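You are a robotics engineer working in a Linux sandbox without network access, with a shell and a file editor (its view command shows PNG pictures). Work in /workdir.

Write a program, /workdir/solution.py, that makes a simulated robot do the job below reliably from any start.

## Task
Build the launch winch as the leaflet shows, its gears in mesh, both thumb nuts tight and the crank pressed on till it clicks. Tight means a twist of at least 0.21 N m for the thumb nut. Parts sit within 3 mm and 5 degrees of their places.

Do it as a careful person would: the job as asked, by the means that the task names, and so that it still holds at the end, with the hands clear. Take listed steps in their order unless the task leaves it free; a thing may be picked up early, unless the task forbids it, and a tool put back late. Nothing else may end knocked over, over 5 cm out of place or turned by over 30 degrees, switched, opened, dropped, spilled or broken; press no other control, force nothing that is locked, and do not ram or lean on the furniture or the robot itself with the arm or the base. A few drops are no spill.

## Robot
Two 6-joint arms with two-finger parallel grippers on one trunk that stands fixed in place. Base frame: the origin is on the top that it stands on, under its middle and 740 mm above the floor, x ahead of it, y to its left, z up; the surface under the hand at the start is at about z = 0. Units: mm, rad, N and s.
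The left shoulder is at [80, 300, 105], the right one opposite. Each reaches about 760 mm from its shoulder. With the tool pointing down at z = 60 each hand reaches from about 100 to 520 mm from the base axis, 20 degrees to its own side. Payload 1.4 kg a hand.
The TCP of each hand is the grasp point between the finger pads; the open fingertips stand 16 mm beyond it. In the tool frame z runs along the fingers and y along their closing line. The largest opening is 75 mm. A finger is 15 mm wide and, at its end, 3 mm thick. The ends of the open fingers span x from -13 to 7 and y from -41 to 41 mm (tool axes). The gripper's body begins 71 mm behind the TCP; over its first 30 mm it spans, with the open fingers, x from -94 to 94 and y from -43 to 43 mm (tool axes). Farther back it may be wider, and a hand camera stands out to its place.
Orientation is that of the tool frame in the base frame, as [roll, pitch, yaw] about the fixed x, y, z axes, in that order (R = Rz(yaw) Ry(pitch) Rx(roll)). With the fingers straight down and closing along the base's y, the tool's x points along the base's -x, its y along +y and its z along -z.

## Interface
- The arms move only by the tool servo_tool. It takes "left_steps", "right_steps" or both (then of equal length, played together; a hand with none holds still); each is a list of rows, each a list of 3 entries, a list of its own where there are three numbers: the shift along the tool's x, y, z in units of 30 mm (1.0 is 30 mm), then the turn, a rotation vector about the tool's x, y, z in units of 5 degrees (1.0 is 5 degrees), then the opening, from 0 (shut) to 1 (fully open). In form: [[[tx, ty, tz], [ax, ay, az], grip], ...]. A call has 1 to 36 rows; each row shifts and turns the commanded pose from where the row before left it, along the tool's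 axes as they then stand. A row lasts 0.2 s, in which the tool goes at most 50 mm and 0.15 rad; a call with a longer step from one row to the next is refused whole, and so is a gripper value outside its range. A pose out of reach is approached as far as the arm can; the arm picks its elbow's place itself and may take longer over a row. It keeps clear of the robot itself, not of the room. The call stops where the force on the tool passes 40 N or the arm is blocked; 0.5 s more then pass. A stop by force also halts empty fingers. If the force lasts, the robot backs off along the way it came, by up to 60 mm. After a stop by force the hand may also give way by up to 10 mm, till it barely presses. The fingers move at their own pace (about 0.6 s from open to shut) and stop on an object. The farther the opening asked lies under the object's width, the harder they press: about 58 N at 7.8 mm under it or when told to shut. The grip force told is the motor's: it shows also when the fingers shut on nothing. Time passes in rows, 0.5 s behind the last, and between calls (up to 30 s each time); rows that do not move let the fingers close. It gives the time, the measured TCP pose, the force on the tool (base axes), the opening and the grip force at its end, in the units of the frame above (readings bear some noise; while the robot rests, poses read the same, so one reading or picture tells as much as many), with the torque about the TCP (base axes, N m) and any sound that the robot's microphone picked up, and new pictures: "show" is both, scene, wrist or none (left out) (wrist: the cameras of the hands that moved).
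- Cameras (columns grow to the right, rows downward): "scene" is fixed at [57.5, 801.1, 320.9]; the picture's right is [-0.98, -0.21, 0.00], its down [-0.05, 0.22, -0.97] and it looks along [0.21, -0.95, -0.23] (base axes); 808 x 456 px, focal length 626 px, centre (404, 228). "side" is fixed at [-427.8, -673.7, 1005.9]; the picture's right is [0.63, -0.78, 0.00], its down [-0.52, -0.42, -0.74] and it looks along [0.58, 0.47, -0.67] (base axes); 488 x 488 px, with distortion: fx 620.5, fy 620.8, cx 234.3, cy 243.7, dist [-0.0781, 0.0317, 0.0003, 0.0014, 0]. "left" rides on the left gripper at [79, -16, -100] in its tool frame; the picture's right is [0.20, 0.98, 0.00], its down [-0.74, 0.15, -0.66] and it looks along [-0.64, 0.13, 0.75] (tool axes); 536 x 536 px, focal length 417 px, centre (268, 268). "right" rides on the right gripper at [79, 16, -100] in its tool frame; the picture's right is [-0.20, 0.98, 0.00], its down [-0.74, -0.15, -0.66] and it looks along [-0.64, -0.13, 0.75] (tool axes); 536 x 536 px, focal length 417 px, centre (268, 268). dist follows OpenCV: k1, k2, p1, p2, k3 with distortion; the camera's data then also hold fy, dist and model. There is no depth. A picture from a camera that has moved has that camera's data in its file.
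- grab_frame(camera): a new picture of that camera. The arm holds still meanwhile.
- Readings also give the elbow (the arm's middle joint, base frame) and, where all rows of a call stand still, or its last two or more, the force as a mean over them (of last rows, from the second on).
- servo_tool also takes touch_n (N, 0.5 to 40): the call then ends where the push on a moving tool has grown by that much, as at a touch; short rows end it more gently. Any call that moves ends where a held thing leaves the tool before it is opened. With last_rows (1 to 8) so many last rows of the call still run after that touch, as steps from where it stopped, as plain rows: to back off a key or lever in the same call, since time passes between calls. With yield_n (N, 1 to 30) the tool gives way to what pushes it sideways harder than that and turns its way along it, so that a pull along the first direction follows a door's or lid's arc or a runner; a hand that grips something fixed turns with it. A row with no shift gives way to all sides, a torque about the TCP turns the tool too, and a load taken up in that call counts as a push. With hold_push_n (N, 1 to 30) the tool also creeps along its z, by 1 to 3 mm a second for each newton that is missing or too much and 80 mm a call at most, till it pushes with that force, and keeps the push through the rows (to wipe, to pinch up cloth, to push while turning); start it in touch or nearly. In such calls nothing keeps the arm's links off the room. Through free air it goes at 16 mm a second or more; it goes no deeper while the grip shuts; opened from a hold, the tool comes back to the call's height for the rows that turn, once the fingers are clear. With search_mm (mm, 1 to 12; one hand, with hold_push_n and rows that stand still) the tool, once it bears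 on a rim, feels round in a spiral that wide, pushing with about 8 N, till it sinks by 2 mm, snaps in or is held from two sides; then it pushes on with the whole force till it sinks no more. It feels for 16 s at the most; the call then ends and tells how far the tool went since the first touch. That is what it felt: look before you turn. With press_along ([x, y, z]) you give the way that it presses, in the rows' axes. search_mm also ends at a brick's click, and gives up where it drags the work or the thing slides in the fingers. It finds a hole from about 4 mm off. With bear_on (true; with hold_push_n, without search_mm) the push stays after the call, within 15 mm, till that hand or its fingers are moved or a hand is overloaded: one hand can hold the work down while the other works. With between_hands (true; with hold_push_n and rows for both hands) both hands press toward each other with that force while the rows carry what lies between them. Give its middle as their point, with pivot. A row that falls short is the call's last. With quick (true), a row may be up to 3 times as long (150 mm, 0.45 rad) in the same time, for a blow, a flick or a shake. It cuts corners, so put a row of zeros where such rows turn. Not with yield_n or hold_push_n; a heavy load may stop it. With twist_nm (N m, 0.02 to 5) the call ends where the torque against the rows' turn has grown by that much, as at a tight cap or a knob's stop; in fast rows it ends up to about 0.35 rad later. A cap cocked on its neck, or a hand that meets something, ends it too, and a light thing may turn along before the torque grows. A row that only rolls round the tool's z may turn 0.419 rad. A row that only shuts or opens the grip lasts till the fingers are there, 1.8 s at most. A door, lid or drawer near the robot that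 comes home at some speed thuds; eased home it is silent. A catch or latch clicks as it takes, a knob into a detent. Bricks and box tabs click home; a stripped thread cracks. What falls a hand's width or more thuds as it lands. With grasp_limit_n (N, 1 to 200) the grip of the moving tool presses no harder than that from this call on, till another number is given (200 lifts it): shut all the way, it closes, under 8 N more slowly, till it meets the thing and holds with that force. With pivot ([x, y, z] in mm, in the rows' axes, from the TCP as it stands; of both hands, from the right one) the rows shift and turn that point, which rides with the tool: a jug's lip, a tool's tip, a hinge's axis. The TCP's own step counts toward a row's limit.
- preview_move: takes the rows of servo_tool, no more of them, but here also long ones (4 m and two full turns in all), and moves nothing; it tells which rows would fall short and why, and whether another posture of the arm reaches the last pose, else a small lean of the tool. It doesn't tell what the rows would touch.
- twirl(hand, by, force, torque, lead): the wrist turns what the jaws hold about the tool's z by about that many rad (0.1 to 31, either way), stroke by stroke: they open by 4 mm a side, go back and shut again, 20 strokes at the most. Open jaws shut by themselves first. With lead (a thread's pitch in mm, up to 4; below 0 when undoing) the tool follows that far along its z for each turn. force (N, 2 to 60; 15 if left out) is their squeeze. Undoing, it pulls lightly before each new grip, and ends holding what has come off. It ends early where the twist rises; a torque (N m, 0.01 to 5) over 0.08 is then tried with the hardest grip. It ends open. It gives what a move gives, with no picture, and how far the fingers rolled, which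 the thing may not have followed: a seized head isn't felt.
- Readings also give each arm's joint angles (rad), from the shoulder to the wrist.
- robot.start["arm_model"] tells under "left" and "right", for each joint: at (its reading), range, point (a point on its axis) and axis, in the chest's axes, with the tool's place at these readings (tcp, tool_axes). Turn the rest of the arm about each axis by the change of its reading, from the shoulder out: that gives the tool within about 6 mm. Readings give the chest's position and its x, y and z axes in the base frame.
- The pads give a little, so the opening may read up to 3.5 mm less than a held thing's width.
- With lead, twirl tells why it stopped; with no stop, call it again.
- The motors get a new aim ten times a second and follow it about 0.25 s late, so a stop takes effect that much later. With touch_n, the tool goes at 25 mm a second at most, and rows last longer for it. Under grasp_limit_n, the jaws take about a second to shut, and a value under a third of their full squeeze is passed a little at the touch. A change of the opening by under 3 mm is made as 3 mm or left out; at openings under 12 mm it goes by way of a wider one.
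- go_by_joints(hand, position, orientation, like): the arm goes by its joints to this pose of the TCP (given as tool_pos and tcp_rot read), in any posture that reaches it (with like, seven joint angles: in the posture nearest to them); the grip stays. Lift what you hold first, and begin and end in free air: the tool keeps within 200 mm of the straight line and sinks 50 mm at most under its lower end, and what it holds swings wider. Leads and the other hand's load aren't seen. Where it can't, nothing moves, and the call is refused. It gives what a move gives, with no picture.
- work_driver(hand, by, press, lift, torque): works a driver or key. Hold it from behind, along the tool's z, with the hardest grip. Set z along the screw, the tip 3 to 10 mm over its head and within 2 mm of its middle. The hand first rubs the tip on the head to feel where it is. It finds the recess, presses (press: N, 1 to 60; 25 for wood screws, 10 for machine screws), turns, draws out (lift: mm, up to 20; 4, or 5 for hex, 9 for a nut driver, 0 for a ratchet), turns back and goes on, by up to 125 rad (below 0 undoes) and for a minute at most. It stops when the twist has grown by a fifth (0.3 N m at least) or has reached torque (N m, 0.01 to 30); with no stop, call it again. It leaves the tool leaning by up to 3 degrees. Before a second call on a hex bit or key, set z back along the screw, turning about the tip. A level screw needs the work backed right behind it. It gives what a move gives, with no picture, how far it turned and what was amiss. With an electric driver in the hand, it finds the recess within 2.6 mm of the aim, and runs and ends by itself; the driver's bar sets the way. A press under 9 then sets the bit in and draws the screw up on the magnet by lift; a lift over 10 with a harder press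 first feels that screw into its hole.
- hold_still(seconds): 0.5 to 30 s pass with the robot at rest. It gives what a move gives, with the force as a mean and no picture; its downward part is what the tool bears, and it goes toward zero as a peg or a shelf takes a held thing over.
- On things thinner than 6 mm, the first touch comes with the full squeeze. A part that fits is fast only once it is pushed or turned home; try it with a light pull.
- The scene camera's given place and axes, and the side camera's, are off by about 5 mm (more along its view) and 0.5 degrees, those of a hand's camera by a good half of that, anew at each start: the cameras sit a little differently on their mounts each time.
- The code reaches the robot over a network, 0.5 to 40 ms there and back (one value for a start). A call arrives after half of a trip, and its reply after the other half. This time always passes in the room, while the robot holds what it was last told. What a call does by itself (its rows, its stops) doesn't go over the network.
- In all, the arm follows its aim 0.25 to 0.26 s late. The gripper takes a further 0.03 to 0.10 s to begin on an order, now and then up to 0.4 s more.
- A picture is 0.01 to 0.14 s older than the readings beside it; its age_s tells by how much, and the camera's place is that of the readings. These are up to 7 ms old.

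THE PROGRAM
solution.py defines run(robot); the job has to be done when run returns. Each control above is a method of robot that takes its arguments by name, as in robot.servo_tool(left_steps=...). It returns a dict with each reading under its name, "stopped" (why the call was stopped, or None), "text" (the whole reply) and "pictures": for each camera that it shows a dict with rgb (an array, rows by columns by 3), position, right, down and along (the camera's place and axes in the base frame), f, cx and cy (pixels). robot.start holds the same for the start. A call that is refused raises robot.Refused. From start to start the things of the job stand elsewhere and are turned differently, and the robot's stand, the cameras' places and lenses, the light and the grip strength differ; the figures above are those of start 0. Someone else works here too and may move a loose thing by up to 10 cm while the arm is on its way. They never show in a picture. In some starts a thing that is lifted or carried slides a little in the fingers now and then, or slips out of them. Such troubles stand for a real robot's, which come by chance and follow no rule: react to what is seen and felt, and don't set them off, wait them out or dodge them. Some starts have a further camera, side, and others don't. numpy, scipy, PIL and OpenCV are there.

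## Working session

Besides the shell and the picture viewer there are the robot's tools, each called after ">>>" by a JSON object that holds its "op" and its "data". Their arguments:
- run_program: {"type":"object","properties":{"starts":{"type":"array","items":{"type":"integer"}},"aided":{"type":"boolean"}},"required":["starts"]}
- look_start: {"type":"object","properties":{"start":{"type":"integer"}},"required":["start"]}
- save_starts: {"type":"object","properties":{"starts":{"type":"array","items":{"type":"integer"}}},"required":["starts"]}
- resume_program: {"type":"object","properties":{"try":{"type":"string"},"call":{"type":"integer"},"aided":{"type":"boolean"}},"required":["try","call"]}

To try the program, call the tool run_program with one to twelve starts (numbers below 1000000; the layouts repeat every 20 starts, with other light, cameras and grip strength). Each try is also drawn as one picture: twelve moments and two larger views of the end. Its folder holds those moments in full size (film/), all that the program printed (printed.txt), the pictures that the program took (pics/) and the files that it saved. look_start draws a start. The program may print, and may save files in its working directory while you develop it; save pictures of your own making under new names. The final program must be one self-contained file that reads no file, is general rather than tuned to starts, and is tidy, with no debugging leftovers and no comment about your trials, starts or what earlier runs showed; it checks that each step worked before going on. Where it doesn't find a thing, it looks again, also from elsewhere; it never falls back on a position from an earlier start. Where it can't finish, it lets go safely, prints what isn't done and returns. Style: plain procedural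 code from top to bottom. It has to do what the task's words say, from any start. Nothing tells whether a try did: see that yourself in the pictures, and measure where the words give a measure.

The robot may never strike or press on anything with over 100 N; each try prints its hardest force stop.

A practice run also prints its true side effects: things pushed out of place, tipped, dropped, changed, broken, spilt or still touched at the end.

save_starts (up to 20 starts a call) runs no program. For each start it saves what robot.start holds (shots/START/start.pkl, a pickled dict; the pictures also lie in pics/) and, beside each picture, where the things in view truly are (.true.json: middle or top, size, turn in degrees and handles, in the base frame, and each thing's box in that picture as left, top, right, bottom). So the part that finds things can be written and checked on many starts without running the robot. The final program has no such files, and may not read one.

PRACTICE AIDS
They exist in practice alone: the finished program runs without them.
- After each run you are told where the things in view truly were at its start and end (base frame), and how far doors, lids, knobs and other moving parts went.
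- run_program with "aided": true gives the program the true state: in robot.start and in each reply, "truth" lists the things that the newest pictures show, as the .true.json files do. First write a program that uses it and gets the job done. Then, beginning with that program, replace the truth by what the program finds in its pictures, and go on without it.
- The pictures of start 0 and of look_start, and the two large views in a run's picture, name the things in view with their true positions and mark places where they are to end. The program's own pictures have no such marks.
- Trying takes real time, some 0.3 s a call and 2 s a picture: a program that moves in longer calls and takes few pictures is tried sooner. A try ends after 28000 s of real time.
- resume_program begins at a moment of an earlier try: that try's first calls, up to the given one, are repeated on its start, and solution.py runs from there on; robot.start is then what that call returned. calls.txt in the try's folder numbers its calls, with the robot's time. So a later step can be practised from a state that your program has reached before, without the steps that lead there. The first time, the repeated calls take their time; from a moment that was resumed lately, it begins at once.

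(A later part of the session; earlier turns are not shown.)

```bash
cd /workdir; cat src/m_job.py src/j_hands.py
```

```text
# ---------------------------------------------------------------- the job

SHAFT_FOOT = PLATE_TOP - HOLE_DEPTH
AXLE_TOP, PINION_TOP, BRIDGE_TOP = SHAFT_FOOT + 70, SHAFT_FOOT + 84, POST_TOP + 8
ATTEMPTS = 12


def make_step(kind, y, seat, mouth, driver=None):
    """A part, its place along the frame, and its foot's height where it comes to rest and where it engages."""
    return SimpleNamespace(kind=kind, y=y, seat=seat, mouth=mouth, driver=driver)


STEPS = [*[make_step('axle', y, SHAFT_FOOT, PLATE_TOP) for y in HOLES[1:]],
         make_step('pinion', HOLES[0], SHAFT_FOOT, PLATE_TOP),
         make_step('short spacer', HOLES[2], PLATE_TOP, AXLE_TOP),
         make_step('tall spacer', HOLES[3], PLATE_TOP, AXLE_TOP),
         make_step('blue gear', HOLES[1], PLATE_TOP, AXLE_TOP, driver='pinion'),
         make_step('green gear', HOLES[2], PLATE_TOP + 9, AXLE_TOP, driver='blue gear'),
         make_step('drum', HOLES[3], PLATE_TOP + 18, AXLE_TOP, driver='green gear'),
         make_step('bridge', 0, POST_TOP, PINION_TOP),
         *[make_step('nut', y, BRIDGE_TOP + THREAD, STUD_TOP) for y in POSTS],
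         make_step('crank', HOLES[0], BRIDGE_TOP + 2.4 + SNAP, PINION_TOP)]
FASTEN = {'nut': screw_down, 'crank': press_home}


def goal_of(step):
    """A step's goal; a gear is to come with its gaps facing its driver's teeth."""
    seat, entry = board_pose() @ pose((0, step.y, step.seat)), step.mouth - step.seat
    if step.driver:
        driver = next(part for part in world.parts if part.fixed and part.kind == step.driver)
        phase = wrapped(heading((inverse(board_pose()) @ driver.pose)[:3, 0]) + FIRST_TOOTH[12] + np.pi / 2, 2 * np.pi / 12)
        return make_goal(seat @ spin(Z, np.pi / 2 - phase * 12 / 28 - FIRST_TOOTH[28] - np.pi / 28), entry, period=2 * np.pi / 28)
    return make_goal(seat, entry, (0,), 2 * np.pi) if step.kind == 'bridge' else make_goal(seat, entry)


def fetch(kind, goal):
    """Takes a part of this kind so that it can go to its goal, by way of free spots if need be. Gives the arm."""
    relays = 0
    for _ in range(10):
        part = locate(kind, goal_pose(goal)[:3, 3])
        plan = plan_carry(part, goal)
        if not plan or plan.cost > UNCLEAR and relays < 3:
            if part.distance > NEAR:
                inspect(part)
                continue
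            plan = (cheapest((plan, best_relay(part, goal, GAP)))
                    or plan_carry(part, goal, NARROW_GAP) or best_relay(part, goal, NARROW_GAP))
        if not plan or tries_at(part) == 5 and not is_level(part.pose):
            shove(part)
            continue
        pick_up(part, plan)
        if plan.goal is goal:
            return plan.arm
        put_down(plan.arm, plan.goal)
        relays += 1
    raise Trouble(f'the {kind} cannot be brought within reach')


def confirm(part, view=None):
    """Makes sure that a fitted part is in its place, by this picture or by some closer ones."""
    denials = 0
    for _ in range(7):
        if view and check_place(view, part):
            return
        denials += bool(view and view.registered)
        if denials > 3:
            forget(part)
            gone_astray(part.kind, place_of(part))
            raise Trouble(f'the {part.kind} has not stayed in its place')
        view = look_closely(place_of(part))
    raise Trouble(f'the place of the {part.kind} is not to be made out')


def note_fitted(part, step):
    """Enters a part as a step's, in its place."""
    part.pose = aligned(part.pose, Z)
    part.pose[:3, 3] = carry(board_pose(), (0, step.y, step.seat))
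    part.fixed, part.step, world.tried = True, step, []
    if step.kind != 'axle' or sum(axle.kind == 'axle' and (axle.fixed or in_rack(axle)) for axle in world.parts) > 2:
        world.astray.discard(step.kind)


def fallen_into_place(step):
    """A step's part if it was lost near its place and a close look shows it there; else None."""
    seat = goal_pose(goal_of(step))
    if step.kind not in world.astray or world.missed is None or np.linalg.norm((world.missed - seat[:3, 3])[:2]) > 40:
        return None
    view = look_closely(carry(seat, middle_of(step.kind)))
    there = [part for part in loose_parts(step.kind) if np.linalg.norm(part.pose[:3, 3] - seat[:3, 3]) < 6]
    others = [(kind, T) for kind, T in obstacles() if not any(T is part.pose for part in there)]
    for yaw in (ANY_WAY if step.kind == 'crank' else [0]) if view else ():
        T, merit = stands_at(view, step.kind, seat @ spin(Z, yaw), others)
        if merit > 0.7 and abs(T[2, 3] - seat[2, 3]) < 2.5:
            for part in there:
                forget(part)
            world.parts.append(new_part(step.kind, T))
            note_fitted(world.parts[-1], step)
            return world.parts[-1]
    return None


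def set_in(step):
    """Fetches a step's part, fits it, and sees that it stays there."""
    goal = goal_of(step)
    arm = fetch(step.kind, goal)
    bring(arm, goal)
    engage(arm, goal)
    slide_home(arm, goal)
    part = let_go(arm, 24 + goal.entry / 4)
    note_fitted(part, step)
    confirm(part, look(arm, about=False))
    return part


def do_step(step):
    """Does what is left of one step of the leaflet."""
    part = next((part for part in world.parts if part.step is step), None)
    if part:
        confirm(part)
    else:
        part = fallen_into_place(step) or set_in(step)
    if step.kind in FASTEN:
        FASTEN[step.kind](part)


def persist(action, *arguments):
    """Does something, trying again after a mishap."""
    for attempt in range(ATTEMPTS):
        try:
            if attempt:
                recover()
            return action(*arguments)
        except (Trouble, world.robot.Refused, ValueError, cv2.error) as trouble:
            print(f'Trying again: {trouble}.')
            if world.aim:
                world.aim[0].failures.append(world.aim[1])
            world.aim = None
    raise Trouble('there were too many mishaps')


def recover():
    """After a mishap: notes a part that was lost, lifts the hands clear and sets down what they still hold."""
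    allow_for_shift()
    for arm in world.arms.values():
        if arm.held and not holding(arm):
            gone_astray(arm.held.kind, held_pose(arm)[:3, 3])
            arm.held = None
        if not arm.held and world.reply[arm.hand + '_grasp_force'] > 5:
            set_opening(arm, opening_of(arm) + GAP)
        lowest = carry(tool_now(arm), moving_balls(arm, opening_of(arm))[:, :3])[:, 2].min()
        if not arm.parked and lowest < PINION_TOP + 10:
            lift_out(arm, PINION_TOP + 10 - lowest)
        if arm.held:
            set_aside(arm)


def begin(robot):
    """Sets up what is known of the arms and their cameras."""
    start = robot.start
    world.robot, world.reply, world.parts, world.pictures, world.sounds = robot, start, [], 0, ''
    world.board_found, world.astray, world.missed, world.tried, world.aim = False, set(), None, [], None
    world.chance = np.random.default_rng(0)
    world.state = np.zeros(2 * ARM_STATES + 4)
    world.doubt = np.diag(np.r_[ARM_DOUBT, ARM_DOUBT, BOARD_DOUBT] ** 2)
    world.arms = {hand: make_arm(start, hand) for hand in HANDS}
    world.farthest = max(read_tool(hand)[0, 3] for hand in HANDS) + 40
    for arm in world.arms.values():
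        view = make_view(arm, start['pictures'][arm.hand])
        calibrate_mount(arm, [view])
        place_view(view)
        arm.lens = SimpleNamespace(size=view.size, focal=view.focal, centre=view.centre, mask=view.mask)


def clear_away():
    for arm in world.arms.values():
        park(arm)


def run(robot):
    begin(robot)
    undone = list(STEPS)
    try:
        persist(get_bearings)
        persist(survey)
        while undone:
            persist(do_step, undone[0])
            undone.pop(0)
        print('The winch is built.')
    except Trouble as trouble:
        print(f'Giving up, as {trouble}. Not done: ' + ', '.join(step.kind for step in undone))
    try:
        if undone:
            persist(recover)
        persist(clear_away)
    except Trouble:
        print('The hands could not be taken clear.')
# ---------------------------------------------------------------- taking hold

def centred(in_hand, hold):
    """The axes of the held spot once the fingers have shut on it, and the part's pose in the hand then."""
    T = in_hand @ hold.frame
    T = aligned(T, unit(T[:3, 2] * [1, 0, 1]))
    T[1, 3] = 0
    spot = axes_pose([np.cross(Y, T[:3, 2]), Y, T[:3, 2]], T[:3, 3])
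    if hold.flat:
        T = spot @ spin(Z, np.pi * (T[1, 1] < 0))
    return spot, T @ inverse(hold.frame)


def doubt_about(spot, T, spread):
    """The covariance, in a pose's own axes, for shifts and turns of this spread in another spot's axes."""
    M = inverse(T) @ spot
    A = np.kron(np.eye(2), M[:3, :3])
    A[:3, 3:] = np.cross(M[:3, 3], M[:3, :3].T).T
    return A @ np.diag(np.square(spread)) @ A.T


def slides_seen(view, kind, in_hand, spot, down):
    """The poses that a part has most likely slid or swung to between the fingers."""
    mount = camera_mount(view.arm)
    points, ways = edges_of(kind, in_hand, mount[:3, 3])
    shown = ~hidden_by(kind, in_hand, mount[:3, 3], carry(in_hand, points), -0.15)
    points, ways = (each[shown][::1 + shown.sum() // 130] for each in (points, ways))
    down = unit(down * [1, 0, 1])
    shifts = np.array([way * (down + aside * np.cross(Y, down)) for way in np.arange(-6, 26, 0.8) for aside in np.arange(-3, 4) * 0.06])
    trials = []
    for angle in np.arange(-30, 31, 1.5):
        T = spot @ spin(Y, angle * DEG) @ inverse(spot) @ in_hand
        normals = pixels_and_normals(view, inverse(T) @ mount, points, ways)[1]
        moved = carry(T, points) + shifts[:, None]
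        pixels, weights = project(view, mount, moved), before_hand(view, mount, moved) * rarity(normals)
        step = np.linalg.norm(sample(view.tones, pixels + 1.5 * normals) - sample(view.tones, pixels - 1.5 * normals), axis=2)
        scores = (np.minimum(step, 1.0) * weights).sum(1) / (weights.sum(1) + 0.2) - 0.001 * abs(angle)
        trials.append((scores.max(), shifted(T, shifts[scores.argmax()])))
    return [T for _, T in sorted(trials, key=lambda trial: -trial[0])[:3]]


def measure_held(view):
    """Fits the held part in the picture, also where it has slid in the fingers."""
    held = view.arm.held
    tool, others = view.camera @ inverse(camera_mount(view.arm)), things_in(view, but=held)
    yaw = 0.4 if held.hold.flat else 5

    def fit(start, centre, slide, turn):
        spot, centre = centred(centre, held.hold)
        doubt = doubt_about(spot, centre, (slide, 0.3, slide, 0.4 * DEG, turn * DEG, yaw * DEG))
        T, found = fit_part(view, held.kind, tool @ start, doubt, others, tool @ centre)
        return found, inverse(tool) @ T

    held.found, T = fit(held.pose, held.taken, 1.0, 1.5)
    if held.found < 0.7:
        starts = slides_seen(view, held.kind, held.pose, centred(held.pose, held.hold)[0], -tool[2, :3])
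        found, slid = max([fit(start, start, 1.0, 2.0) for start in starts] + [(0, T)], key=lambda each: each[0])
        if found > max(held.found + 0.15, 0.55):
            held.found, held.taken, T = found, slid, slid
    if held.found > 0.45:
        held.pose = T


def look(arm, about=True):
    """Takes a picture and brings what is known of the arm, its load and (if asked) the loose parts up to date."""
    view = photograph(arm)
    if arm.held:
        measure_held(view)
    view.registered = (world.board_found and (register(view) > 0 or register(view, play=7) > 0)
                       or arm.grey is None and find_board(view))
    if view.registered:
        arm.slip = view.camera @ inverse(true_tool(arm, view.joints) @ camera_mount(arm))
        balance_white(view)
    view.camera = tool_now(arm) @ camera_mount(arm)
    if arm.grey is not None:
        view.paints = paints(view)
        if about:
            see_parts(view)
            see_axles(view)
            if 'axle' in world.astray:
                see_stray_axles(view)
    return view


def held_pose(arm):
    return tool_now(arm) @ arm.held.pose


def seen_again(view, part):
    """The part as a close picture shows it. If the frame is out of sight, its height corrects the arm's."""
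    others = obstacles(but=part)
    if part.view != view.number and part.kind in COLOUR:
        fit = fit_lying(view, part.kind, [part.pose], others, covered_by(view, others), 14)
        if fit[0] > LIKELY:
            note_part(view, *fit)
    for T in matched(view, part.kind, [part.pose], others, 14) if part.view != view.number else ():
        T, merit = stands_at(view, part.kind, T, others, 2.0)
        if merit > 0.68:
            note_part(view, merit, part.kind, T)
    seen = [other for other in loose_parts(part.kind) if other.view == view.number
            and np.linalg.norm(place_of(other) - place_of(part)) < 130]
    if not any(other is part for other in seen):
        gone_astray(part.kind, place_of(part))
        if part.view != view.number:
            forget(part)
    if not seen:
        raise Trouble(f'the {part.kind} is not where it was')
    part = min(seen, key=lambda other: np.linalg.norm(place_of(other) - place_of(part)))
    gap = part.pose[2, 3] - laid(view, part.kind, part.pose, obstacles(but=part))[2, 3]
    if not view.registered and abs(gap) < 7:
        view.arm.slip, part.pose = shifted(view.arm.slip, -gap * Z), shifted(part.pose, -gap * Z)
    return part


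def reach_down(arm, tool):
    """Brings the open fingers round a part, feeling their way."""
    glide(arm, moved_out(tool, 28))
    for out in (12, 4, 0, 0):
        if miss(arm, tool) > 1.0 and feel(arm, moved_out(tool, out), 4, 9):
            rise(arm, 2.5)
            if miss(arm, tool) > 6:
                raise Trouble('the fingers met something over the part')
            break
    if world.reply[arm.hand + '_contact_force'][2] > 3.5:
        rise(arm, 2)


def close_on(arm, part, hold):
    """Shuts the fingers on a part, a second time if the picture doesn't show it square between them."""
    for last in (False, True):
        in_hand = centred(inverse(tool_now(arm)) @ part.pose, hold)[1]
        arm.held = SimpleNamespace(kind=part.kind, pose=in_hand, taken=in_hand, hold=hold, found=0.0,
                                   fingers=finger_depths(arm, hold.width))
        set_opening(arm, 0)
        if not holding(arm):
            raise Trouble(f'the {part.kind} is not in the fingers')
        look(arm, about=False)
        if last or arm.held.found + FAINT.get(part.kind, 0) > 0.61:
            return
        set_opening(arm, hold.width + GAP)


def pick_up(part, plan):
    """Takes a part by the planned grasp, after a close look, and lifts it clear."""
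    arm, kind = plan.arm, part.kind
    for _ in range(4):
        over, wide = moved_out(plan.tool, 40), plan.hold.width + 2 * plan.gap + 16
        travel(arm, over, wide - 16 * (room_from(obstacles(), over[None], hand_balls(arm, wide))[0] < 5))
        part = seen_again(look(arm), part)
        plan = part.kind == kind and (plan_carry(part, plan.goal, plan.gap, [arm]) or plan_carry(part, plan.goal, NARROW_GAP, [arm]))
        if not plan:
            raise Trouble(f'the {kind} cannot be taken as it lies')
        if miss(arm, moved_out(plan.tool, 40)) < 20:
            break
    else:
        raise Trouble(f'the {kind} does not hold still')
    part.pose, arm.grip = plan.pose, (plan.hold.width + 2 * plan.gap) / FULL_OPENING
    reach_down(arm, plan.tool)
    forget(part)
    close_on(arm, part, plan.hold)
    for out, pace in ((18, 6), (22, 12)):
        glide(arm, moved_out(tool_now(arm), out), pace)
    if not holding(arm):
        raise Trouble(f'the {kind} has left the fingers')


def let_go(arm, up):
    """Opens the fingers and lifts the hand clear; the part is taken to be where it was held."""
    part = new_part(arm.held.kind, held_pose(arm))
    set_opening(arm, arm.held.hold.width + GAP)
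    arm.held = None
    world.parts.append(part)
    glide(arm, moved_out(tool_now(arm), up), 8)
    return part


# ---------------------------------------------------------------- a part that no grasp fits

STROKE = 45.0


def shove_lines(part):
    """Lines along which a fingertip may push a part: what that gains in room, the start and the way."""
    points, things = carry(part.pose, skin(part.kind)), obstacles(but=part)
    balls, lines = np.c_[points, np.zeros(len(points))], []
    inward = unit((carry(board_pose(), (-80, 0, 0)) - place_of(part)) * [1, 1, 0])
    for yaw in ANY_WAY:
        way, across = spin(Z, yaw)[:3, :2].T
        moves = np.array([pose(share * STROKE * way + 2.5 * Z) for share in (0, 0.25, 0.5, 0.75)])
        room = np.minimum(rooms_from(things, moves, balls[points[:, 2] > points[:, 2].min() + 3]), room_in_bounds(moves, balls)[:, None])
        if room.min() > min(room[0].min() - 1.5, 3) and room_over_ground(moves, balls).min() > -2:
            rear = points[points @ way < (points @ way).min() + 1.5].mean(0)
            rear[2] = max(points[:, 2].min() + 2.5, rear[2] - 6)
            gain = room[-1].min() + 3 * room[-1].mean() + 6 * way @ inward + 30 * abs(way @ part.pose[:3, 1]) * on_its_head(part)
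            lines += [(gain - abs(aside) / 2, rear - 11 * way + aside * across, way) for aside in (0, 5, -5, 9, -9)]
    return lines


def best_shove(part, arms):
    """The arm, its tool's pose and the way for pushing a part to where it has more room."""
    turns = np.array([tool_turn(yaw, lean * DEG) @ pose((-0.7, 0, -15)) for yaw in ANY_WAY for lean in (-16, 8, 32)])
    own, options = [(part.kind, part.pose)], []
    for gain, start, way in sorted(shove_lines(part), key=lambda line: -line[0]):
        for arm in arms if len(options) < 12 else ():
            tools, balls = shifted(turns, start), hand_balls(arm, 0)
            tools = tools[(room_from(own, tools, balls) > 2) & (room_from(own, shifted(tools, 14 * way), balls[:24]) < -1)]
            if len(tools):
                stages = [shifted(tools, shift) for shift in (0 * Z, STROKE * way / 2, STROKE * way, 20 * Z, 40 * Z)]
                costs = awkwardness(arm, stages, 0, obstacles(but=part)) + world.chance.uniform(0, 2)
                if np.isfinite(costs.min()):
                    options.append((costs.min() - gain / 3, arm, tools[costs.argmin()], way))
    if not options:
        raise Trouble(f'the {part.kind} cannot be taken as it lies')
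    return min(options, key=lambda option: option[0])[1:]


def shove(part):
    """Pushes a part a short way with the shut fingertips, and looks where it has got to."""
    arm, tool, way = best_shove(part, world.arms.values())
    travel(arm, shifted(tool, 40 * Z), 0)
    before = place_of(part)
    look(arm)
    tool = shifted(tool, place_of(part) - before)
    if any(feel(arm, shifted(tool, up * Z), 4, 8) for up in (12, 3, 0)):
        rise(arm, 3)
    feel(arm, shifted(tool_now(arm), STROKE * way), 3, 7)
    glide(arm, shifted(tool_now(arm), 3 * (Z - way)), 4)
    lift_out(arm, 45)
    forget(part)
    gone_astray(part.kind, place_of(part) + STROKE * way / 2)
    look_closely(world.missed)
```

```bash
cd /workdir; cat src/i_plan.py src/h_search.py
```

```text
# ---------------------------------------------------------------- planning a carry

ANY_WAY, LENGTHWISE = np.arange(0, 360, 15) * DEG, np.array([0, 180]) * DEG


def grip(width, height, beyond, at=(0, 0), turn=None, headings=ANY_WAY, fits=True):
    """A place to hold a part by: its width, its axes in the part's, how far beyond the TCP it lies, whether it serves for fitting."""
    return SimpleNamespace(width=width, frame=pose((*at, height), 0 * Z if turn is None else turn), beyond=beyond,
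                           headings=headings, flat=turn is not None, fits=fits)


GRIPS = {
    'axle': [grip(10, 52, 5), grip(10, 60, 11), grip(10, 42, 11)],
    'pinion': [grip(15.8, 50, 5), grip(10, 75, 11), grip(15.8, 45, 11)],
    'short spacer': [grip(18, 6.3, 11.5)],
    'tall spacer': [grip(18, 11, 8)],
    'blue gear': [grip(16, 33, 5), grip(16, 38, 9)],
    'green gear': [grip(16, 28, 7.5), grip(16, 31, 10)],
    'drum': [grip(38.2, 25.6, 7), grip(38.2, 25.6, 10), grip(30.2, 16, 9)],
    'bridge': [grip(26, 4, beyond, (0, y), Z * np.pi / 2, LENGTHWISE, fits=not y)
               for beyond, y in ((8, 0), (11, 0), (11, 45), (11, -45), (11, 97), (11, -97))],
    'nut': [grip(27, 9.4, 9.5), grip(27, 9.4, 12.5, fits=False)],
    'crank': [grip(21.4, 11, 8, headings=LENGTHWISE), grip(12.8, 29.5, 11, (KNOB, 0)),
              *[grip(17, 8.5, 9, turn=X * side * np.pi / 2, headings=LENGTHWISE) for side in (1, -1)]],
}
LEANS, BEST_LEAN = range(-176, 181, 8), 8 * DEG
EITHER_WAY_UP = ('axle', 'short spacer', 'tall spacer')
# From what tilt, in degrees, a part surely settles on its foot when it is let go.
SETTLES = {'blue gear': 48, 'green gear': 52, 'drum': 48, 'nut': 20, 'short spacer': 35, 'tall spacer': 14, 'crank': 10}
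GAP, NARROW_GAP, HOVER = 7.0, 3.5, 24.0
# Beyond these leans the camera shows badly where a part is that is being fitted, which costs so much.
CLEAR_LEANS, UNCLEAR = (-27 * DEG, 50 * DEG), 20.0


def make_goal(T, entry, headings=ANY_WAY, period=0.0, swings=(0,), askew=0.35):
    """Where a part is to go, how far above that it starts to engage, and how it may be turned there.

    headings are turns about its own axis, swings about the upright. If its heading matters,
    period tells after what angle it fits again. askew bounds the slope of the fingers' closing line.
    """
    turns = [inverse(T) @ turned_about(T, T[:3, 3], swing * Z) @ spin(Z, angle) for swing in swings for angle in headings]
    return SimpleNamespace(at=inverse(board_pose()) @ T, entry=entry, turns=np.array(turns), period=period, askew=askew)


def goal_pose(goal):
    return board_pose() @ goal.at


def plain_pose(part):
    """A part's pose without the turn about its own axis, where that doesn't matter for a grasp."""
    if part.kind in ('bridge', 'crank') or part.pose[2, 2] < -0.9:
        return part.pose
    return aligned(pose(part.pose[:3, 3]), part.pose[:3, 2])


def lean_of(tools):
    return np.arctan2(-tools[..., 2, 0], -tools[..., 2, 2])


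def way_out(tools):
    """The direction nearest to straight up in which the open fingers can leave a part."""
    closing = tools[..., :3, 1]
    return unit(Z - closing * closing[..., 2:])


def moved_out(tools, distance):
    tools = tools.copy()
    tools[..., :3, 3] += distance * way_out(tools)
    return tools


def tips_lack(arm, tools, opening, things):
    """How much higher these tool poses have to be for the fingertips to clear what is under them."""
    tips = hand_balls(arm, opening)[:24]
    return np.maximum(1.2 - np.minimum(room_over_ground(tools, tips), room_from(things, tools, tips)), 0)


def awkwardness(arm, stages, opening, things):
    """A cost for each of many tool poses, taken through these stages; inf where out of reach or blocked."""
    balls = hand_balls(arm, opening)
    tips, rest = balls[balls[:, 2] > 8], balls[balls[:, 2] <= 8]
    joints = [readings_for(arm, tools) for tools in stages]
    slack = np.min([leeway(arm, each) for each in joints], axis=0)
    costs = np.where(slack > JOINT_MARGIN, 0.15 / np.maximum(slack, 0.01), np.inf)
    room, guard = np.full((2, len(costs)), 30.0)
    for tools, each in zip(stages, joints):
        live = np.isfinite(costs)
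        if live.any():
            at = tools[live]
            room[live] = np.min([room[live], room_from(things, at, rest), room_over_ground(at, rest),
                                 room_in_bounds(at, rest) + 8], axis=0)
            guard[live] = np.minimum(guard[live], room_from_robot(arm, each[live], opening))
            touching = np.minimum(room_from(things, at, tips), room_over_ground(at, tips)) < 0.2
            costs[np.flatnonzero(live)[touching | (room[live] < 2.5) | (guard[live] < TIGHTEST)]] = np.inf
    costs += sum(setback(arm, tools) for tools in (stages[0], stages[-1])) + np.maximum(20 - guard, 0) ** 2 / 200
    return costs + 6 / np.maximum(room, 1) + np.abs(lean_of(stages[0]) - BEST_LEAN) / (32 * DEG) + 3 * np.abs(stages[0][:, 2, 1])


def best_place(arm, in_hand, width, goal, things):
    """The cost and the tool's pose for the best way to bring a part, held like this, to its goal."""
    tools = goal_pose(goal) @ goal.turns @ inverse(in_hand)
    tools = tools[(np.abs(tools[:, 2, 1]) < goal.askew) & (tools[:, 2, 2] < (0 if goal.entry else -0.55))]
    if not len(tools):
        return np.inf, None
    lack = np.minimum(tips_lack(arm, tools, width + GAP, things), 4.0)
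    stages = [shifted(tools, up * Z) for up in np.linspace(0, goal.entry + HOVER, 3 + int(goal.entry / 20))]
    stages[0][:, 2, 3] += lack
    costs = awkwardness(arm, stages, width + GAP, things) + lack / 2
    beyond = np.maximum(CLEAR_LEANS[0] - lean_of(tools), lean_of(tools) - CLEAR_LEANS[1]) * (goal.entry > 0)
    costs += np.where(beyond > 0, UNCLEAR + 0.3 * beyond / DEG, 0)
    lens = SimpleNamespace(**vars(arm.lens))
    lens.mask = hand_mask(lens, arm, width)
    marks = carry(board_pose(), edges_of('frame', np.eye(4), 500 * Z)[0][::4])
    for i in np.flatnonzero(costs < costs.min() + 2):
        camera = shifted(tools[i], goal.entry * Z) @ camera_mount(arm)
        near = np.linalg.norm(marks - camera[:3, 3], axis=1) < 300
        costs[i] += 20 / (10 + (in_sight(lens, project(lens, camera, marks)) & near).sum())
    return costs.min(), tools[costs.argmin()]


def best_carry(part, goal, gap, arms, but):
    """The easiest way for one hand to take a part to its goal, its fingers passing it by this gap; or None."""
    things, plain, best = obstacles(but or part), plain_pose(part), None
    options = [(abs(lean * DEG - BEST_LEAN) / (16 * DEG) * is_level(plain) + 0.6 * min(rank, 1), rank, lean, hold)
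               for lean in LEANS for rank, hold in enumerate(GRIPS[part.kind]) if hold.fits or not goal.entry]
    for least, rank, lean, hold in sorted(options, key=lambda option: option[0]):
        if best and best.cost < least + 0.9:
            break
        tools = plain @ hold.frame @ np.array([tool_turn(yaw, lean * DEG) for yaw in hold.headings]) @ pose(-hold.beyond * Z)
        tools = tools[(tools[:, 2, 2] < -0.5) & (np.abs(tools[:, 2, 1]) < 0.5)]
        for arm in (arms or world.arms.values()) if len(tools) else ():
            lack = tips_lack(arm, tools, hold.width + 2 * gap, things)
            picks = moved_out(tools, lack[:, None])
            fitting = (lack < 3.5) & (room_from([(part.kind, plain)], picks, hand_balls(arm, hold.width + 3)) > 0.5)
            if not fitting.any():
                continue
            picks, lack = picks[fitting], lack[fitting]
            costs = awkwardness(arm, [moved_out(picks, up) for up in (0, 18, 40)], hold.width + 2 * gap, things)
            alike = picks[:, :3, 0] @ tool_now(arm)[:3, 0]
            sight = np.linspace((0, 0, hold.beyond, 0), (*arm.mount[:3, 3] - 40 * Z, 0), 14)[2:-3]
            costs += np.maximum(2 - room_from(things, picks, sight) / 8, 0)
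            costs += 0.6 * min(rank, 1) + lack / 4 + 0.2 * (1 - alike) - 0.7 * (alike > np.cos(6 * DEG))
            for i in np.argsort(costs)[:3 if part.kind in ('crank', 'bridge') else 1]:
                if costs[i] < (best.cost if best else np.inf):
                    cost = costs[i] + best_place(arm, inverse(picks[i]) @ plain, hold.width, goal, things)[0]
                    if cost < (best.cost if best else np.inf):
                        best = SimpleNamespace(cost=cost, arm=arm, tool=picks[i], pose=part.pose, hold=hold, goal=goal, gap=gap)
    return best


def plan_carry(part, goal, gap=GAP, arms=None, but=None):
    """The best carry; a lying part whose ends are alike is taken to lie whichever way round suits better."""
    plan = best_carry(part, goal, gap, arms, but)
    if part.kind in EITHER_WAY_UP and abs(part.pose[2, 2]) < 0.7:
        twin = new_part(part.kind, part.pose @ pose(2 * middle_of(part.kind), np.pi * X))
        other = best_carry(twin, goal, gap, arms, but or part)
        if other and (not plan or other.cost < plan.cost):
            plan = other
    return plan


def free_spots(part):
    """Spots on the mat where a part has room round it."""
    spots = np.array([board_pose() @ pose((*xy, BOARD_TOP)) for xy in BOARD_MIDDLE + grid(300, 20)
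                      if (np.abs(xy - BOARD_MIDDLE) < BOARD_HALF - 45).all()])
    girth = max(p.radius for p in solids(part.kind)) if part.pose[2, 2] > 0.5 else 30
    return spots[room_from(obstacles(but=part), spots, np.array([[0, 0, 8, girth], [0, 0, 40, girth]])) > 22, :3, 3]


def resting(kind, turn, spot):
    """A part in this orientation with its middle over a spot that it rests on."""
    T = pose(-carry(turn, middle_of(kind))) @ turn
    return shifted(T, spot - carry(T, skin(kind))[:, 2].min() * Z)


def bridge_rest():
    return make_goal(board_pose() @ pose(BRIDGE_REST), 0, (0,), 2 * np.pi)


def standing_stops(kind, spot):
    """Goals for standing a part on a spot: upright, or so little tilted that it settles."""
    stops = [make_goal(pose(spot), 0)]
    if kind in SETTLES:
        headings = np.array([-105, -90, -75, 75, 90, 105]) * DEG if kind == 'crank' else ANY_WAY
        stops.append(make_goal(resting(kind, spin(Y, SETTLES[kind] * DEG), spot), 0, headings, swings=ANY_WAY[::2]))
    return stops


def lying_stops(part, spot, outward):
    """Goals for laying a part on a spot so that it points another way."""
    turn = pose(turn=turn_of(plain_pose(part)))
    return [make_goal(resting(part.kind, spin(Z, outward + way - heading(turn[:3, 2])) @ turn, spot), 0,
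                      (0,) if part.kind == 'crank' else ANY_WAY) for way in (0, np.pi)]


def on_its_head(part):
    return part.pose[2, 2] < -0.7 and part.kind not in EITHER_WAY_UP and (part.kind == 'crank' or part.pose[2, 2] < -0.9)


def tipping_stops(part, spot):
    """Goals for letting a part go that lies on its head, so far tipped that it falls on its side; the surest first."""
    if part.kind != 'crank':
        return [make_goal(resting(part.kind, spin(Y, (TILTS[part.kind][-2] + less) * DEG), spot), 0, swings=ANY_WAY[::2])
                for less in (0, 7, 14)]
    turn = pose(turn=turn_of(part.pose))
    return [make_goal(resting('crank', spin(unit(turn[:3, 0] * [1, 1, 0]), roll * DEG) @ turn, spot), 0, (0,), swings=ANY_WAY[::2], askew=0.7)
            for roll in (38, -38, 28, -28)]


def cheapest(plans):
    return min(filter(None, plans), key=lambda plan: plan.cost, default=None)


def relay_spots(part, goal):
    """Free spots that are handy between a part and its goal, well apart, the handiest first."""
    def reach(point):
        return np.array([np.linalg.norm((point - arm.points[0])[:2]) for arm in world.arms.values()])

    def stretch(spot):
        ends = place_of(part), goal_pose(goal)[:3, 3]
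        return sum(np.maximum(reach(spot), reach(end)).min() + 0.3 * abs(reach(spot)[reach(end).argmin()] - 320)
                   for end in ends) + 0.1 * np.linalg.norm(spot - ends[0])

    spots = []
    for spot in sorted(free_spots(part), key=stretch):
        if len(spots) < 8 and all(np.linalg.norm(spot - other) > 55 for other in spots):
            spots.append(spot)
    return spots


def best_relay(part, goal, gap):
    """A carry to a free spot from where the part can go on to its goal or is nearer to that; or None."""
    def via(first, onward, otherwise):
        first.cost = first.cost / 2 + (onward.cost if onward else otherwise)
        return first

    if part.kind == 'bridge':
        return plan_carry(part, bridge_rest(), gap)
    spots, relays = relay_spots(part, goal), []
    if on_its_head(part):
        plans = (plan_carry(part, stop, gap) for stops in zip(*[tipping_stops(part, spot) for spot in spots[:4]]) for stop in stops)
        return next(filter(None, plans), None)
    for rank, spot in enumerate(spots if part.kind != 'axle' else ()):
        first = cheapest(plan_carry(part, stop, gap) for stop in standing_stops(part.kind, spot))
        if first:
            relays.append(via(first, plan_carry(new_part(part.kind, pose(spot)), goal, but=part), 60 + rank))
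        if rank > 0 and any(relay.cost < UNCLEAR for relay in relays):
            return cheapest(relays)
    for rank, spot in enumerate(spots if part.pose[2, 2] < 0.7 else ()):
        foot = min((arm.points[0] for arm in world.arms.values()), key=lambda point: np.linalg.norm(point - spot))
        for stop in lying_stops(part, spot, heading(spot - foot)):
            first, there = plan_carry(part, stop, gap), new_part(part.kind, goal_pose(stop))
            onward = [goal] if part.kind == 'axle' else standing_stops(part.kind, spot)
            if first:
                relays.append(via(first, cheapest(plan_carry(there, each, but=part) for each in onward), 70 + rank))
        if rank > 0 and any(relay.cost < 50 for relay in relays):
            break
    return cheapest(relays)
# ---------------------------------------------------------------- looking about

# How far the tool leans, how high over a point it is and how far short of it, for a close look.
CLOSE_LOOKS = ((4, 60, 25), (4, 90, 45), (20, 70, 30), (32, 80, 40), (-10, 90, 50), (10, 130, 80), (25, 130, 100))


def outlooks(arm):
    """High poses from which the hand's camera overlooks the table."""
    tools = []
    for swing in SIDE[arm.hand] * np.arange(-100, 41, 20) * DEG:
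        for radius, height, lean in ((230, 180, 0), (260, 210, 15), (330, 145, 0), (370, 175, 15), (450, 140, 20)):
            spot = arm.points[0] * [1, 1, 0] + (radius * np.cos(swing), radius * np.sin(swing), height)
            tools += [pose(spot) @ tool_turn(swing, lean * DEG) @ spin(Z, roll * DEG) for roll in (-105, -70, -35, 0, 35, 70, 105)]
    tools = np.array(tools)
    joints = readings_for(arm, tools)
    fitting = leeway(arm, joints) > JOINT_MARGIN
    return tools[fitting][free_room(arm, joints[fitting]) > 25]


def spots_in_sight(view, camera, spots):
    """Which of these spots the camera shows near enough, with room round them: a frame's, till that is found."""
    away, span = spots - camera[:3, 3], 18 if world.board_found else 85
    seen = (np.linalg.norm(away, axis=1) < 400) & (unit(away)[:, 2] < -0.45) & (away @ camera[:3, 2] > 50)
    for shift in ((18, span, 0), (18, -span, 0), (-18, span, 0), (-18, -span, 0), (0, 0, 40)):
        seen &= in_sight(view, project(view, camera, spots + shift))
    return seen


def best_outlook(spots, weights, arms):
    """The arm and the pose that show most of the weighted spots, for little travel."""
    options = []
    for arm in arms:
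        now = tool_now(arm)
        for tool in outlooks(arm):
            camera = tool @ camera_mount(arm)
            nearness = 1.4 - np.linalg.norm(spots - camera[:3, 3], axis=1) / 500
            shown = (weights * nearness)[spots_in_sight(arm.lens, camera, spots)].sum()
            way = np.linalg.norm(tool[:3, 3] - now[:3, 3]) + 150 * np.linalg.norm(offset(now, tool)[3:]) + 300 * arm.parked
            options.append((shown / (1 + way / 1500 + setback(arm, tool[None])[0]) * world.chance.uniform(0.85, 1), arm, tool))
    return max(options, key=lambda option: option[0])[1:]


def look_over(spots, weights, arms=None):
    """Takes the picture that shows most of the weighted spots, and lowers the weights of those it shows."""
    arm, tool = best_outlook(spots, weights, arms or world.arms.values())
    weights[spots_in_sight(arm.lens, tool @ camera_mount(arm), spots)] *= 0.08
    travel(arm, tool, FULL_OPENING)
    return look(arm)


def table_spots():
    """Spots on the table where a part may lie."""
    spots = at_height(grid(700, 20), 10)
    spots = spots[(spots[:, 0] > -30) & (spots[:, 0] < 560)]
    if world.board_found:
        spots = spots[room_in_bounds(np.array([pose(spot) for spot in spots]), np.zeros((1, 4))) > -10]
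    return spots


def frame_hint(picture):
    """Roughly where the frame stands, going by the orange bridge beside it in the fixed camera's picture."""
    view = SimpleNamespace(focal=picture['f'], centre=np.array([picture['cx'], picture['cy']]))
    spots = np.dstack([*np.meshgrid(np.arange(200, 480, 4), np.arange(-500, 500, 4)), np.full((250, 70), 25)])
    pixels = project(view, axes_pose([picture['right'], picture['down'], picture['along']], picture['position']), spots)
    red, green, blue = np.moveaxis(np.log(sample(np.float32(picture['rgb']), pixels) + 8), 2, 0)
    orange = (red - green > 0.55) & (green - blue > 0.5) & (np.abs(pixels - view.centre) < view.centre).all(-1)
    bar = cv2.GaussianBlur(np.float32(orange), (0, 0), sigmaX=3, sigmaY=22, borderType=cv2.BORDER_CONSTANT)
    return spots.reshape(-1, 3)[bar.argmax()] - BRIDGE_REST


def get_bearings():
    """Finds the board, and lets each camera see the frame well so that its arm's model is corrected."""
    spots = table_spots()
    weights = np.exp(-((spots[:, 0] - 280) / 130) ** 2 - (spots[:, 1] / 400) ** 2)
    weights += 30 * np.exp(-(np.linalg.norm(spots - frame_hint(world.robot.start['pictures']['scene']), axis=1) / 40) ** 2)
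    for _ in range(24):
        if not world.board_found:
            look_over(spots, weights)
    if not world.board_found:
        raise Trouble('the frame is not to be found')
    if not loose_parts('bridge'):
        world.parts.append(new_part('bridge', board_pose() @ pose(BRIDGE_REST)))
    for arm in sorted(world.arms.values(), key=lambda arm: arm.parked):
        marks = [(0, y, PLATE_TOP) for y in (*HOLES, *HOLES[::3], *POSTS)]
        weights, good = np.ones(len(marks)), 0
        for _ in range(6):
            if good < 2:
                good += look_over(carry(board_pose(), marks), weights, [arm]).registered
                weights += 0.1 * world.chance.random(len(marks))


def likely_spots():
    """The spots on the table, weighted by how near to the board they are."""
    spots = table_spots()
    margin = np.abs(carry(inverse(board_pose()), spots)[:, :2] - BOARD_MIDDLE) - BOARD_HALF
    return spots, np.exp(-(np.maximum(margin.max(1), 0) / 90) ** 2)


def survey():
    """Looks the board and its surroundings over, so that all that stands there is known."""
    spots, weights = likely_spots()
    for _ in range(10):
        if weights.mean() > 0.09:
            look_over(spots, weights)


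def look_closely(point):
    """Takes a picture of a point from near by; gives None if no hand gets there."""
    options = []
    for arm in world.arms.values():
        tools = np.array([pose(point + up * Z) @ tool_turn(yaw, lean * DEG) @ pose(aside * X) for yaw in ANY_WAY
                          for lean, up, aside in CLOSE_LOOKS])
        joints = readings_for(arm, tools)
        fitting = leeway(arm, joints) > JOINT_MARGIN
        for tool, room in zip(tools[fitting], free_room(arm, joints[fitting]) if fitting.any() else ()):
            eye = (tool @ camera_mount(arm))[:3, 3]
            hidden = any(hidden_by(kind, T, eye, point[None], 3.0)[0] for kind, T in obstacles() if np.linalg.norm(T[:3, 3] - point) > 30)
            if room > 18:
                cost = np.linalg.norm(eye - point) / 100 + hidden + 0.3 * arm.parked + setback(arm, tool[None])[0] + world.chance.uniform(0, 0.5)
                options.append((cost + 0.2 * np.linalg.norm(offset(tool_now(arm), tool)[3:]), arm, tool))
    if not options:
        return None
    _, arm, tool = min(options, key=lambda option: option[0])
    travel(arm, tool, FULL_OPENING)
    return look(arm)


def inspect(part):
    """Looks closely at a part that was seen from afar, and forgets it if it isn't there."""
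    view = look_closely(place_of(part))
    if not view or view.number != part.view:
        forget(part)
    part.distance = min(part.distance, NEAR)


def tries_at(part):
    """How often the present step has gone for a part in this one's place."""
    return sum(np.linalg.norm(place_of(part) - spot) < 25 for spot in world.tried)


def promise(part):
    return part.merit - 0.08 * tries_at(part)


def locate(kind, toward):
    """A loose part of this kind, the nearer to this point the better; looks about for one if none is known."""
    spots, weights = likely_spots()
    if world.missed is not None:
        weights += 12 * np.exp(-(np.linalg.norm((spots - world.missed)[:, :2], axis=1) / 90) ** 2)
    if kind == 'axle' and kind not in world.astray:
        weights += 8 * (np.linalg.norm(spots - carry(board_pose(), (*RACK[1], 0)), axis=1) < 60)
    for looks in range(30):
        strayed = kind == 'axle' and kind in world.astray and sum(part.kind == kind for part in world.parts) < 3
        likely = [part for part in loose_parts(kind) if part.merit > SURE or promise(part) > 0.45 - 0.04 * looks]
        if likely and not (strayed and looks < 5):
            part = max(likely, key=lambda part: promise(part) - part.distance / 1500 - np.linalg.norm(place_of(part) - toward) / 1000)
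            world.tried.append(place_of(part))
            return part
        twins = [part for part in world.parts if not part.fixed and part.distance > NEAR and 'spacer' in part.kind]
        if twins and 'spacer' in kind:
            inspect(twins[0])
            continue
        if looks > 2:
            world.astray.add(kind)
        weights += 0.02 * weights.max() * (looks % 10 == 9)
        puzzles = [spot for kinds, spot in look_over(spots, weights).puzzles if kind in kinds]
        if puzzles and kind in world.astray and all(promise(part) < 0.45 for part in loose_parts(kind)):
            look_closely(world.chance.choice(puzzles))
    raise Trouble(f'no {kind} is to be found')
```

```bash
cd /workdir; cat src/k_fit.py src/l_fasten.py
```

```text
# ---------------------------------------------------------------- fitting a part

def tool_over(arm, goal, height, aside=(0, 0)):
    """The tool's pose, near its present one, that has the held part this high over its place."""
    seat = goal_pose(goal)
    T = aligned(held_pose(arm), seat[:3, 2])
    if goal.period:
        T = T @ spin(Z, wrapped(offset(T, seat)[5], goal.period))
    T[:3, 3] = seat[:3, 3] + (*aside, height)
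    return T @ inverse(arm.held.pose)


def height_over(arm, goal):
    return held_pose(arm)[2, 3] - goal_pose(goal)[2, 3]


def off_line(arm, goal, aside=(0, 0)):
    """How far the held part's foot is from being in line with its place, in mm; turns count as well."""
    gap = offset(held_pose(arm), tool_over(arm, goal, height_over(arm, goal), aside) @ arm.held.pose)
    lever = 90 if arm.held.kind == 'bridge' else 35
    return max(np.linalg.norm(gap[:3]), lever * np.linalg.norm(gap[3:]))


def bring(arm, goal):
    """Carries the held part to high over its place; again if it has slid in the fingers meanwhile."""
    for _ in range(4):
        taken = arm.held.taken
        cost, tool = best_place(arm, arm.held.pose, arm.held.hold.width, goal, obstacles())
        if not np.isfinite(cost):
            raise Trouble(f'the {arm.held.kind} cannot be set down as it is held')
        travel(arm, shifted(tool, (goal.entry + HOVER) * Z))
        look(arm, about=False)
        if not holding(arm):
            raise Trouble(f'the {arm.held.kind} has left the fingers')
        if arm.held.taken is taken:
            return


def line_up(arm, goal, aside):
    """Comes down in steps to just over where the part engages, correcting by a picture at each."""
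    clearest = 0.0
    for gap, within in ((14, 0), (8, 0), (4.5, 0.7), (3.5, 0.8), (3, 0.9), (2.5, 1.0), (2.5, 1.2), (2.5, 0)):
        if gap > height_over(arm, goal) - goal.entry + 2 and gap > 5:
            continue
        target = tool_over(arm, goal, goal.entry + gap, aside)
        if gap < 5:
            target = between(tool_over_here(arm, goal, goal.entry + gap), target, 0.75)
        if feel(arm, target, 4, 8):
            rise(arm, 8)
        look(arm, about=False)
        clearest = max(clearest, arm.held.found)
        if off_line(arm, goal, aside) < within:
            break
    if clearest < 0.48:
        raise Trouble(f'the {arm.held.kind} is not to be seen in the fingers')


def tool_over_here(arm, goal, height):
    return shifted(tool_now(arm), (height - height_over(arm, goal)) * Z)


def lower(arm, goal, height, pace, push):
    """Lowers the held part straight down to this height over its place; tells whether it met something first."""
    return feel(arm, tool_over_here(arm, goal, height), pace, push)


def engaged(arm, goal):
    """Whether a picture shows the held part some way into its place."""
    look(arm, about=False)
    if off_line(arm, goal) > 8:
        raise Trouble(f'the {arm.held.kind} has swerved')
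    return height_over(arm, goal) < goal.entry - 0.58 * min(6.0, goal.entry)


def engage(arm, goal):
    """Gets the held part into its hole or onto its shaft; if it stays on the rim, again, feeling round and aiming aside.

    Where the rim is felt higher than it was seen, the goal is taken to be that much higher.
    """
    for attempt, aside in enumerate([(0, 0), (0, 0), (1.2, 0), (-0.6, 1.1), (-0.6, -1.1), (0, 0), (0.6, 1.1), (0.6, -1.1), (-1.2, 0)]):
        line_up(arm, goal, aside)
        met = lower(arm, goal, goal.entry - min(6.0, goal.entry) - 1, 1.5, 6)
        if engaged(arm, goal):
            return
        if not met and height_over(arm, goal) < goal.entry - 1.5:
            lower(arm, goal, height_over(arm, goal) - 3.5, 1.5, 4)
            if engaged(arm, goal):
                return
        rim = height_over(arm, goal) - goal.entry
        if attempt % 2 and rim < 4:
            send(arm, [row(arm)] * 2, hold_push_n=8, search_mm=5, press_along=(-tool_now(arm)[2, :3]).tolist())
            if engaged(arm, goal):
                return
        goal.at = shifted(goal.at, np.clip(rim - 1, 0, 3) * Z)
        rise(arm, 11, 6)
        look(arm, about=False)
    raise Trouble(f'the {arm.held.kind} does not go in')


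def wiggle(arm, angle):
    """Turns the held part to and fro about its own axis."""
    part, tool = held_pose(arm), tool_now(arm)
    turns = [turned_about(tool, part[:3, 3], part[:3, 2] * angle * share) for share in (0.5, 1, 0.5, 0, -0.5, -1, -0.5, 0)]
    send(arm, rows_to(arm, turns, 1.0), twist_nm=0.8)


def slide_home(arm, goal):
    """Lowers an engaged part till it sits, working it to and fro where it sticks."""
    for attempt in range(7):
        if height_over(arm, goal) > 13:
            lower(arm, goal, 11, 4, 12)
        lower(arm, goal, -3, 1.5, 7)
        look(arm, about=False)
        lack = tips_lack(arm, tool_over_here(arm, goal, 0)[None], arm.held.hold.width, obstacles())[0]
        near_enough = 5.0 if arm.held.kind == 'crank' else max(1.8 + np.clip(lack - 1, 0, 4), 3.5 * (attempt > 1))
        if height_over(arm, goal) < near_enough:
            rise(arm, 1.5)
            return
        rise(arm, 2)
        wiggle(arm, (1 if arm.held.kind == 'bridge' else 7) * DEG)
    raise Trouble(f'the {arm.held.kind} does not go home')


def put_down(arm, goal):
    """Sets the held part down on a free spot."""
    bring(arm, goal)
    if not lower(arm, goal, 8, 4, 8):
        lower(arm, goal, -6, 1.5, 5)
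    rise(arm, 1)
    part = let_go(arm, 40)
    gone_astray(part.kind, place_of(part))
    look(arm)


def set_aside(arm):
    """Sets the held part down on the mat, as nearly upright as the grip allows."""
    held = new_part(arm.held.kind, held_pose(arm))
    spots = sorted(free_spots(held), key=lambda spot: np.linalg.norm(spot - place_of(held))
                   + 2 * abs(np.linalg.norm((spot - arm.points[0])[:2]) - 300))
    upright, hanging = aligned(held.pose, Z), aligned(tool_now(arm), -Z) @ arm.held.pose
    if held.kind == 'bridge':
        goals = [bridge_rest()]
    else:
        goals = [make_goal(resting(held.kind, pose(turn=turn_of(between(upright, hanging, share))), spot), 0, (0,), swings=ANY_WAY)
                 for share in (0, 0.25, 0.5, 0.75, 1) for spot in spots[:24:4]]
    for goal in goals:
        if np.isfinite(best_place(arm, arm.held.pose, arm.held.hold.width, goal, obstacles())[0]):
            return put_down(arm, goal)
    raise Trouble(f'there is no room to set the {held.kind} down')
# ---------------------------------------------------------------- the nuts and the crank

PITCH, NUT_WIDTH, THREAD = 1.25, 27.0, 8.0
TWIST = 0.42
HUB_TOP, SNAP = 17.1, 2.0


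def round_nut(seat, height, yaws):
    """The tool's poses for holding a nut that is this high over its seat."""
    return np.array([pose(seat + (height + 18.5) * Z) @ tool_turn(yaw, 0) for yaw in np.atleast_1d(yaws)])


def best_sweep(nut, seat):
    """The arm that can turn farthest round a nut, and its headings from a stroke's start to its end."""
    yaws, sweeps = np.arange(720, 0, -7.5) * DEG, []
    for arm in world.arms.values():
        stages = [round_nut(seat, height, yaws) for height in (0, 12, 30)]
        costs = awkwardness(arm, stages, NUT_WIDTH + 2 * GAP, obstacles(but=nut))
        for count in (21, 17, 13, 9):
            worst = np.lib.stride_tricks.sliding_window_view(costs, count).max(1)
            sweeps.append((worst.min() - count / 3 + arm.parked, arm, yaws[worst.argmin():][:count]))
    cost, arm, yaws = min(sweeps, key=lambda sweep: sweep[0])
    if not np.isfinite(cost):
        raise Trouble('the nut is out of reach')
    return arm, yaws


def twist_felt(arm):
    return world.reply[arm.hand + '_wrist_torque'][2]


def grip_nut(arm, tool, opening):
    """Brings the open fingers round the nut and closes them."""
    for _ in range(3):
        if miss(arm, tool) > 2:
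            glide(arm, tool, 6)
    if abs(set_opening(arm, opening) - NUT_WIDTH + 1.5) > 3:
        raise Trouble('the nut is not between the fingers')


def tighten(arm, free):
    """Turns the gripped nut on, a little at a time, till the twist beyond the free one is enough; tells whether it is."""
    twists = []
    for _ in range(22):
        send(arm, [row(arm, np.r_[0, 0, 0, 0, 0, 2.5 * DEG]), row(arm), row(arm)])
        twists.append(twist_felt(arm) - free)
        if len(twists) > 2 and np.mean(twists[-2:]) > TWIST:
            return True
    return np.mean(twists[-5:]) > 0.7 * TWIST


def screw_down(nut):
    """Turns a nut down its stud, stroke by stroke, and tightens it."""
    seat = carry(board_pose(), (0, nut.step.y, nut.step.seat - THREAD))
    arm, yaws = best_sweep(nut, seat)
    height, free, seated = nut.pose[2, 3] - seat[2], [0.04], False
    travel(arm, round_nut(seat, height + 24, yaws[0])[0], NUT_WIDTH + 2 * GAP)
    look(arm, about=False)
    if feel(arm, round_nut(seat, height + 8, yaws[0])[0], 4, 8) or feel(arm, round_nut(seat, height, yaws[0])[0], 3, 8):
        raise Trouble('the fingers met something over the nut')
    for stroke in range(round(2.5 * THREAD / PITCH * 2 * np.pi / np.ptp(yaws))):
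        if (stroke % 4 == 0 or seated) and check_place(look(arm, about=False), nut):
            seat = carry(board_pose(), (0, nut.step.y, nut.step.seat - THREAD))
            height = (height + nut.pose[2, 3] - seat[2]) / 2
        seated &= height < 2
        grip_nut(arm, round_nut(seat, height, yaws[0])[0], 0 if seated else NUT_WIDTH - 3.5)
        before, tight = tool_now(arm), seated and tighten(arm, np.median(free))
        if not seated:
            seated = bool(send(arm, rows_to(arm, round_nut(seat, height - 0.3, yaws[1:]), 12), twist_nm=0.16))
            free += [] if seated else [twist_felt(arm)]
        turned = offset(before, tool_now(arm))[5]
        height = max(height - turned * PITCH / (2 * np.pi), 0)
        nut.pose[2, 3] = seat[2] + height
        set_opening(arm, NUT_WIDTH + 2 * GAP)
        if tight:
            return rise(arm, 30)
        back = yaws[yaws > yaws[0] - max(turned, 0.01)][::-1]
        send(arm, rows_to(arm, round_nut(seat, height, back), 12) + [row(arm)])
    raise Trouble('the nut does not get tight')


def press_home(crank):
    """Presses on the crank's hub with shut fingers till it clicks."""
    top = carry(board_pose(), (0, crank.step.y, crank.step.seat + HUB_TOP))
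    tools = np.array([pose(top) @ tool_turn(yaw, lean * DEG) @ pose((-0.7, 0, -15)) for yaw in ANY_WAY for lean in (0, 8)])
    options = [(cost + arm.parked + abs(tool[2, 0]) * 5, arm, tool) for arm in world.arms.values() for cost, tool
               in zip(awkwardness(arm, [shifted(tools, up * Z) for up in (4, 20, 40)], 0, obstacles()), tools)]
    cost, arm, tool = min(options, key=lambda option: option[0])
    if not np.isfinite(cost):
        raise Trouble('the crank is out of reach')
    world.sounds = ''
    travel(arm, shifted(tool, 40 * Z))
    set_opening(arm, 0)
    for push in (24, 33):
        for up in (18, 8, 4):
            look(arm, about=False)
            feel(arm, shifted(tool, up * Z), 4, 8)
        feel(arm, shifted(tool_now(arm), -36 * Z), 1.5, push)
        rise(arm, shifted(tool, 36 * Z)[2, 3] - tool_now(arm)[2, 3], 8)
        if 'snap' in world.sounds or 'click' in world.sounds:
            crank.pose[2, 3] = top[2] - HUB_TOP - SNAP
            return
    raise Trouble('the crank does not click')
```

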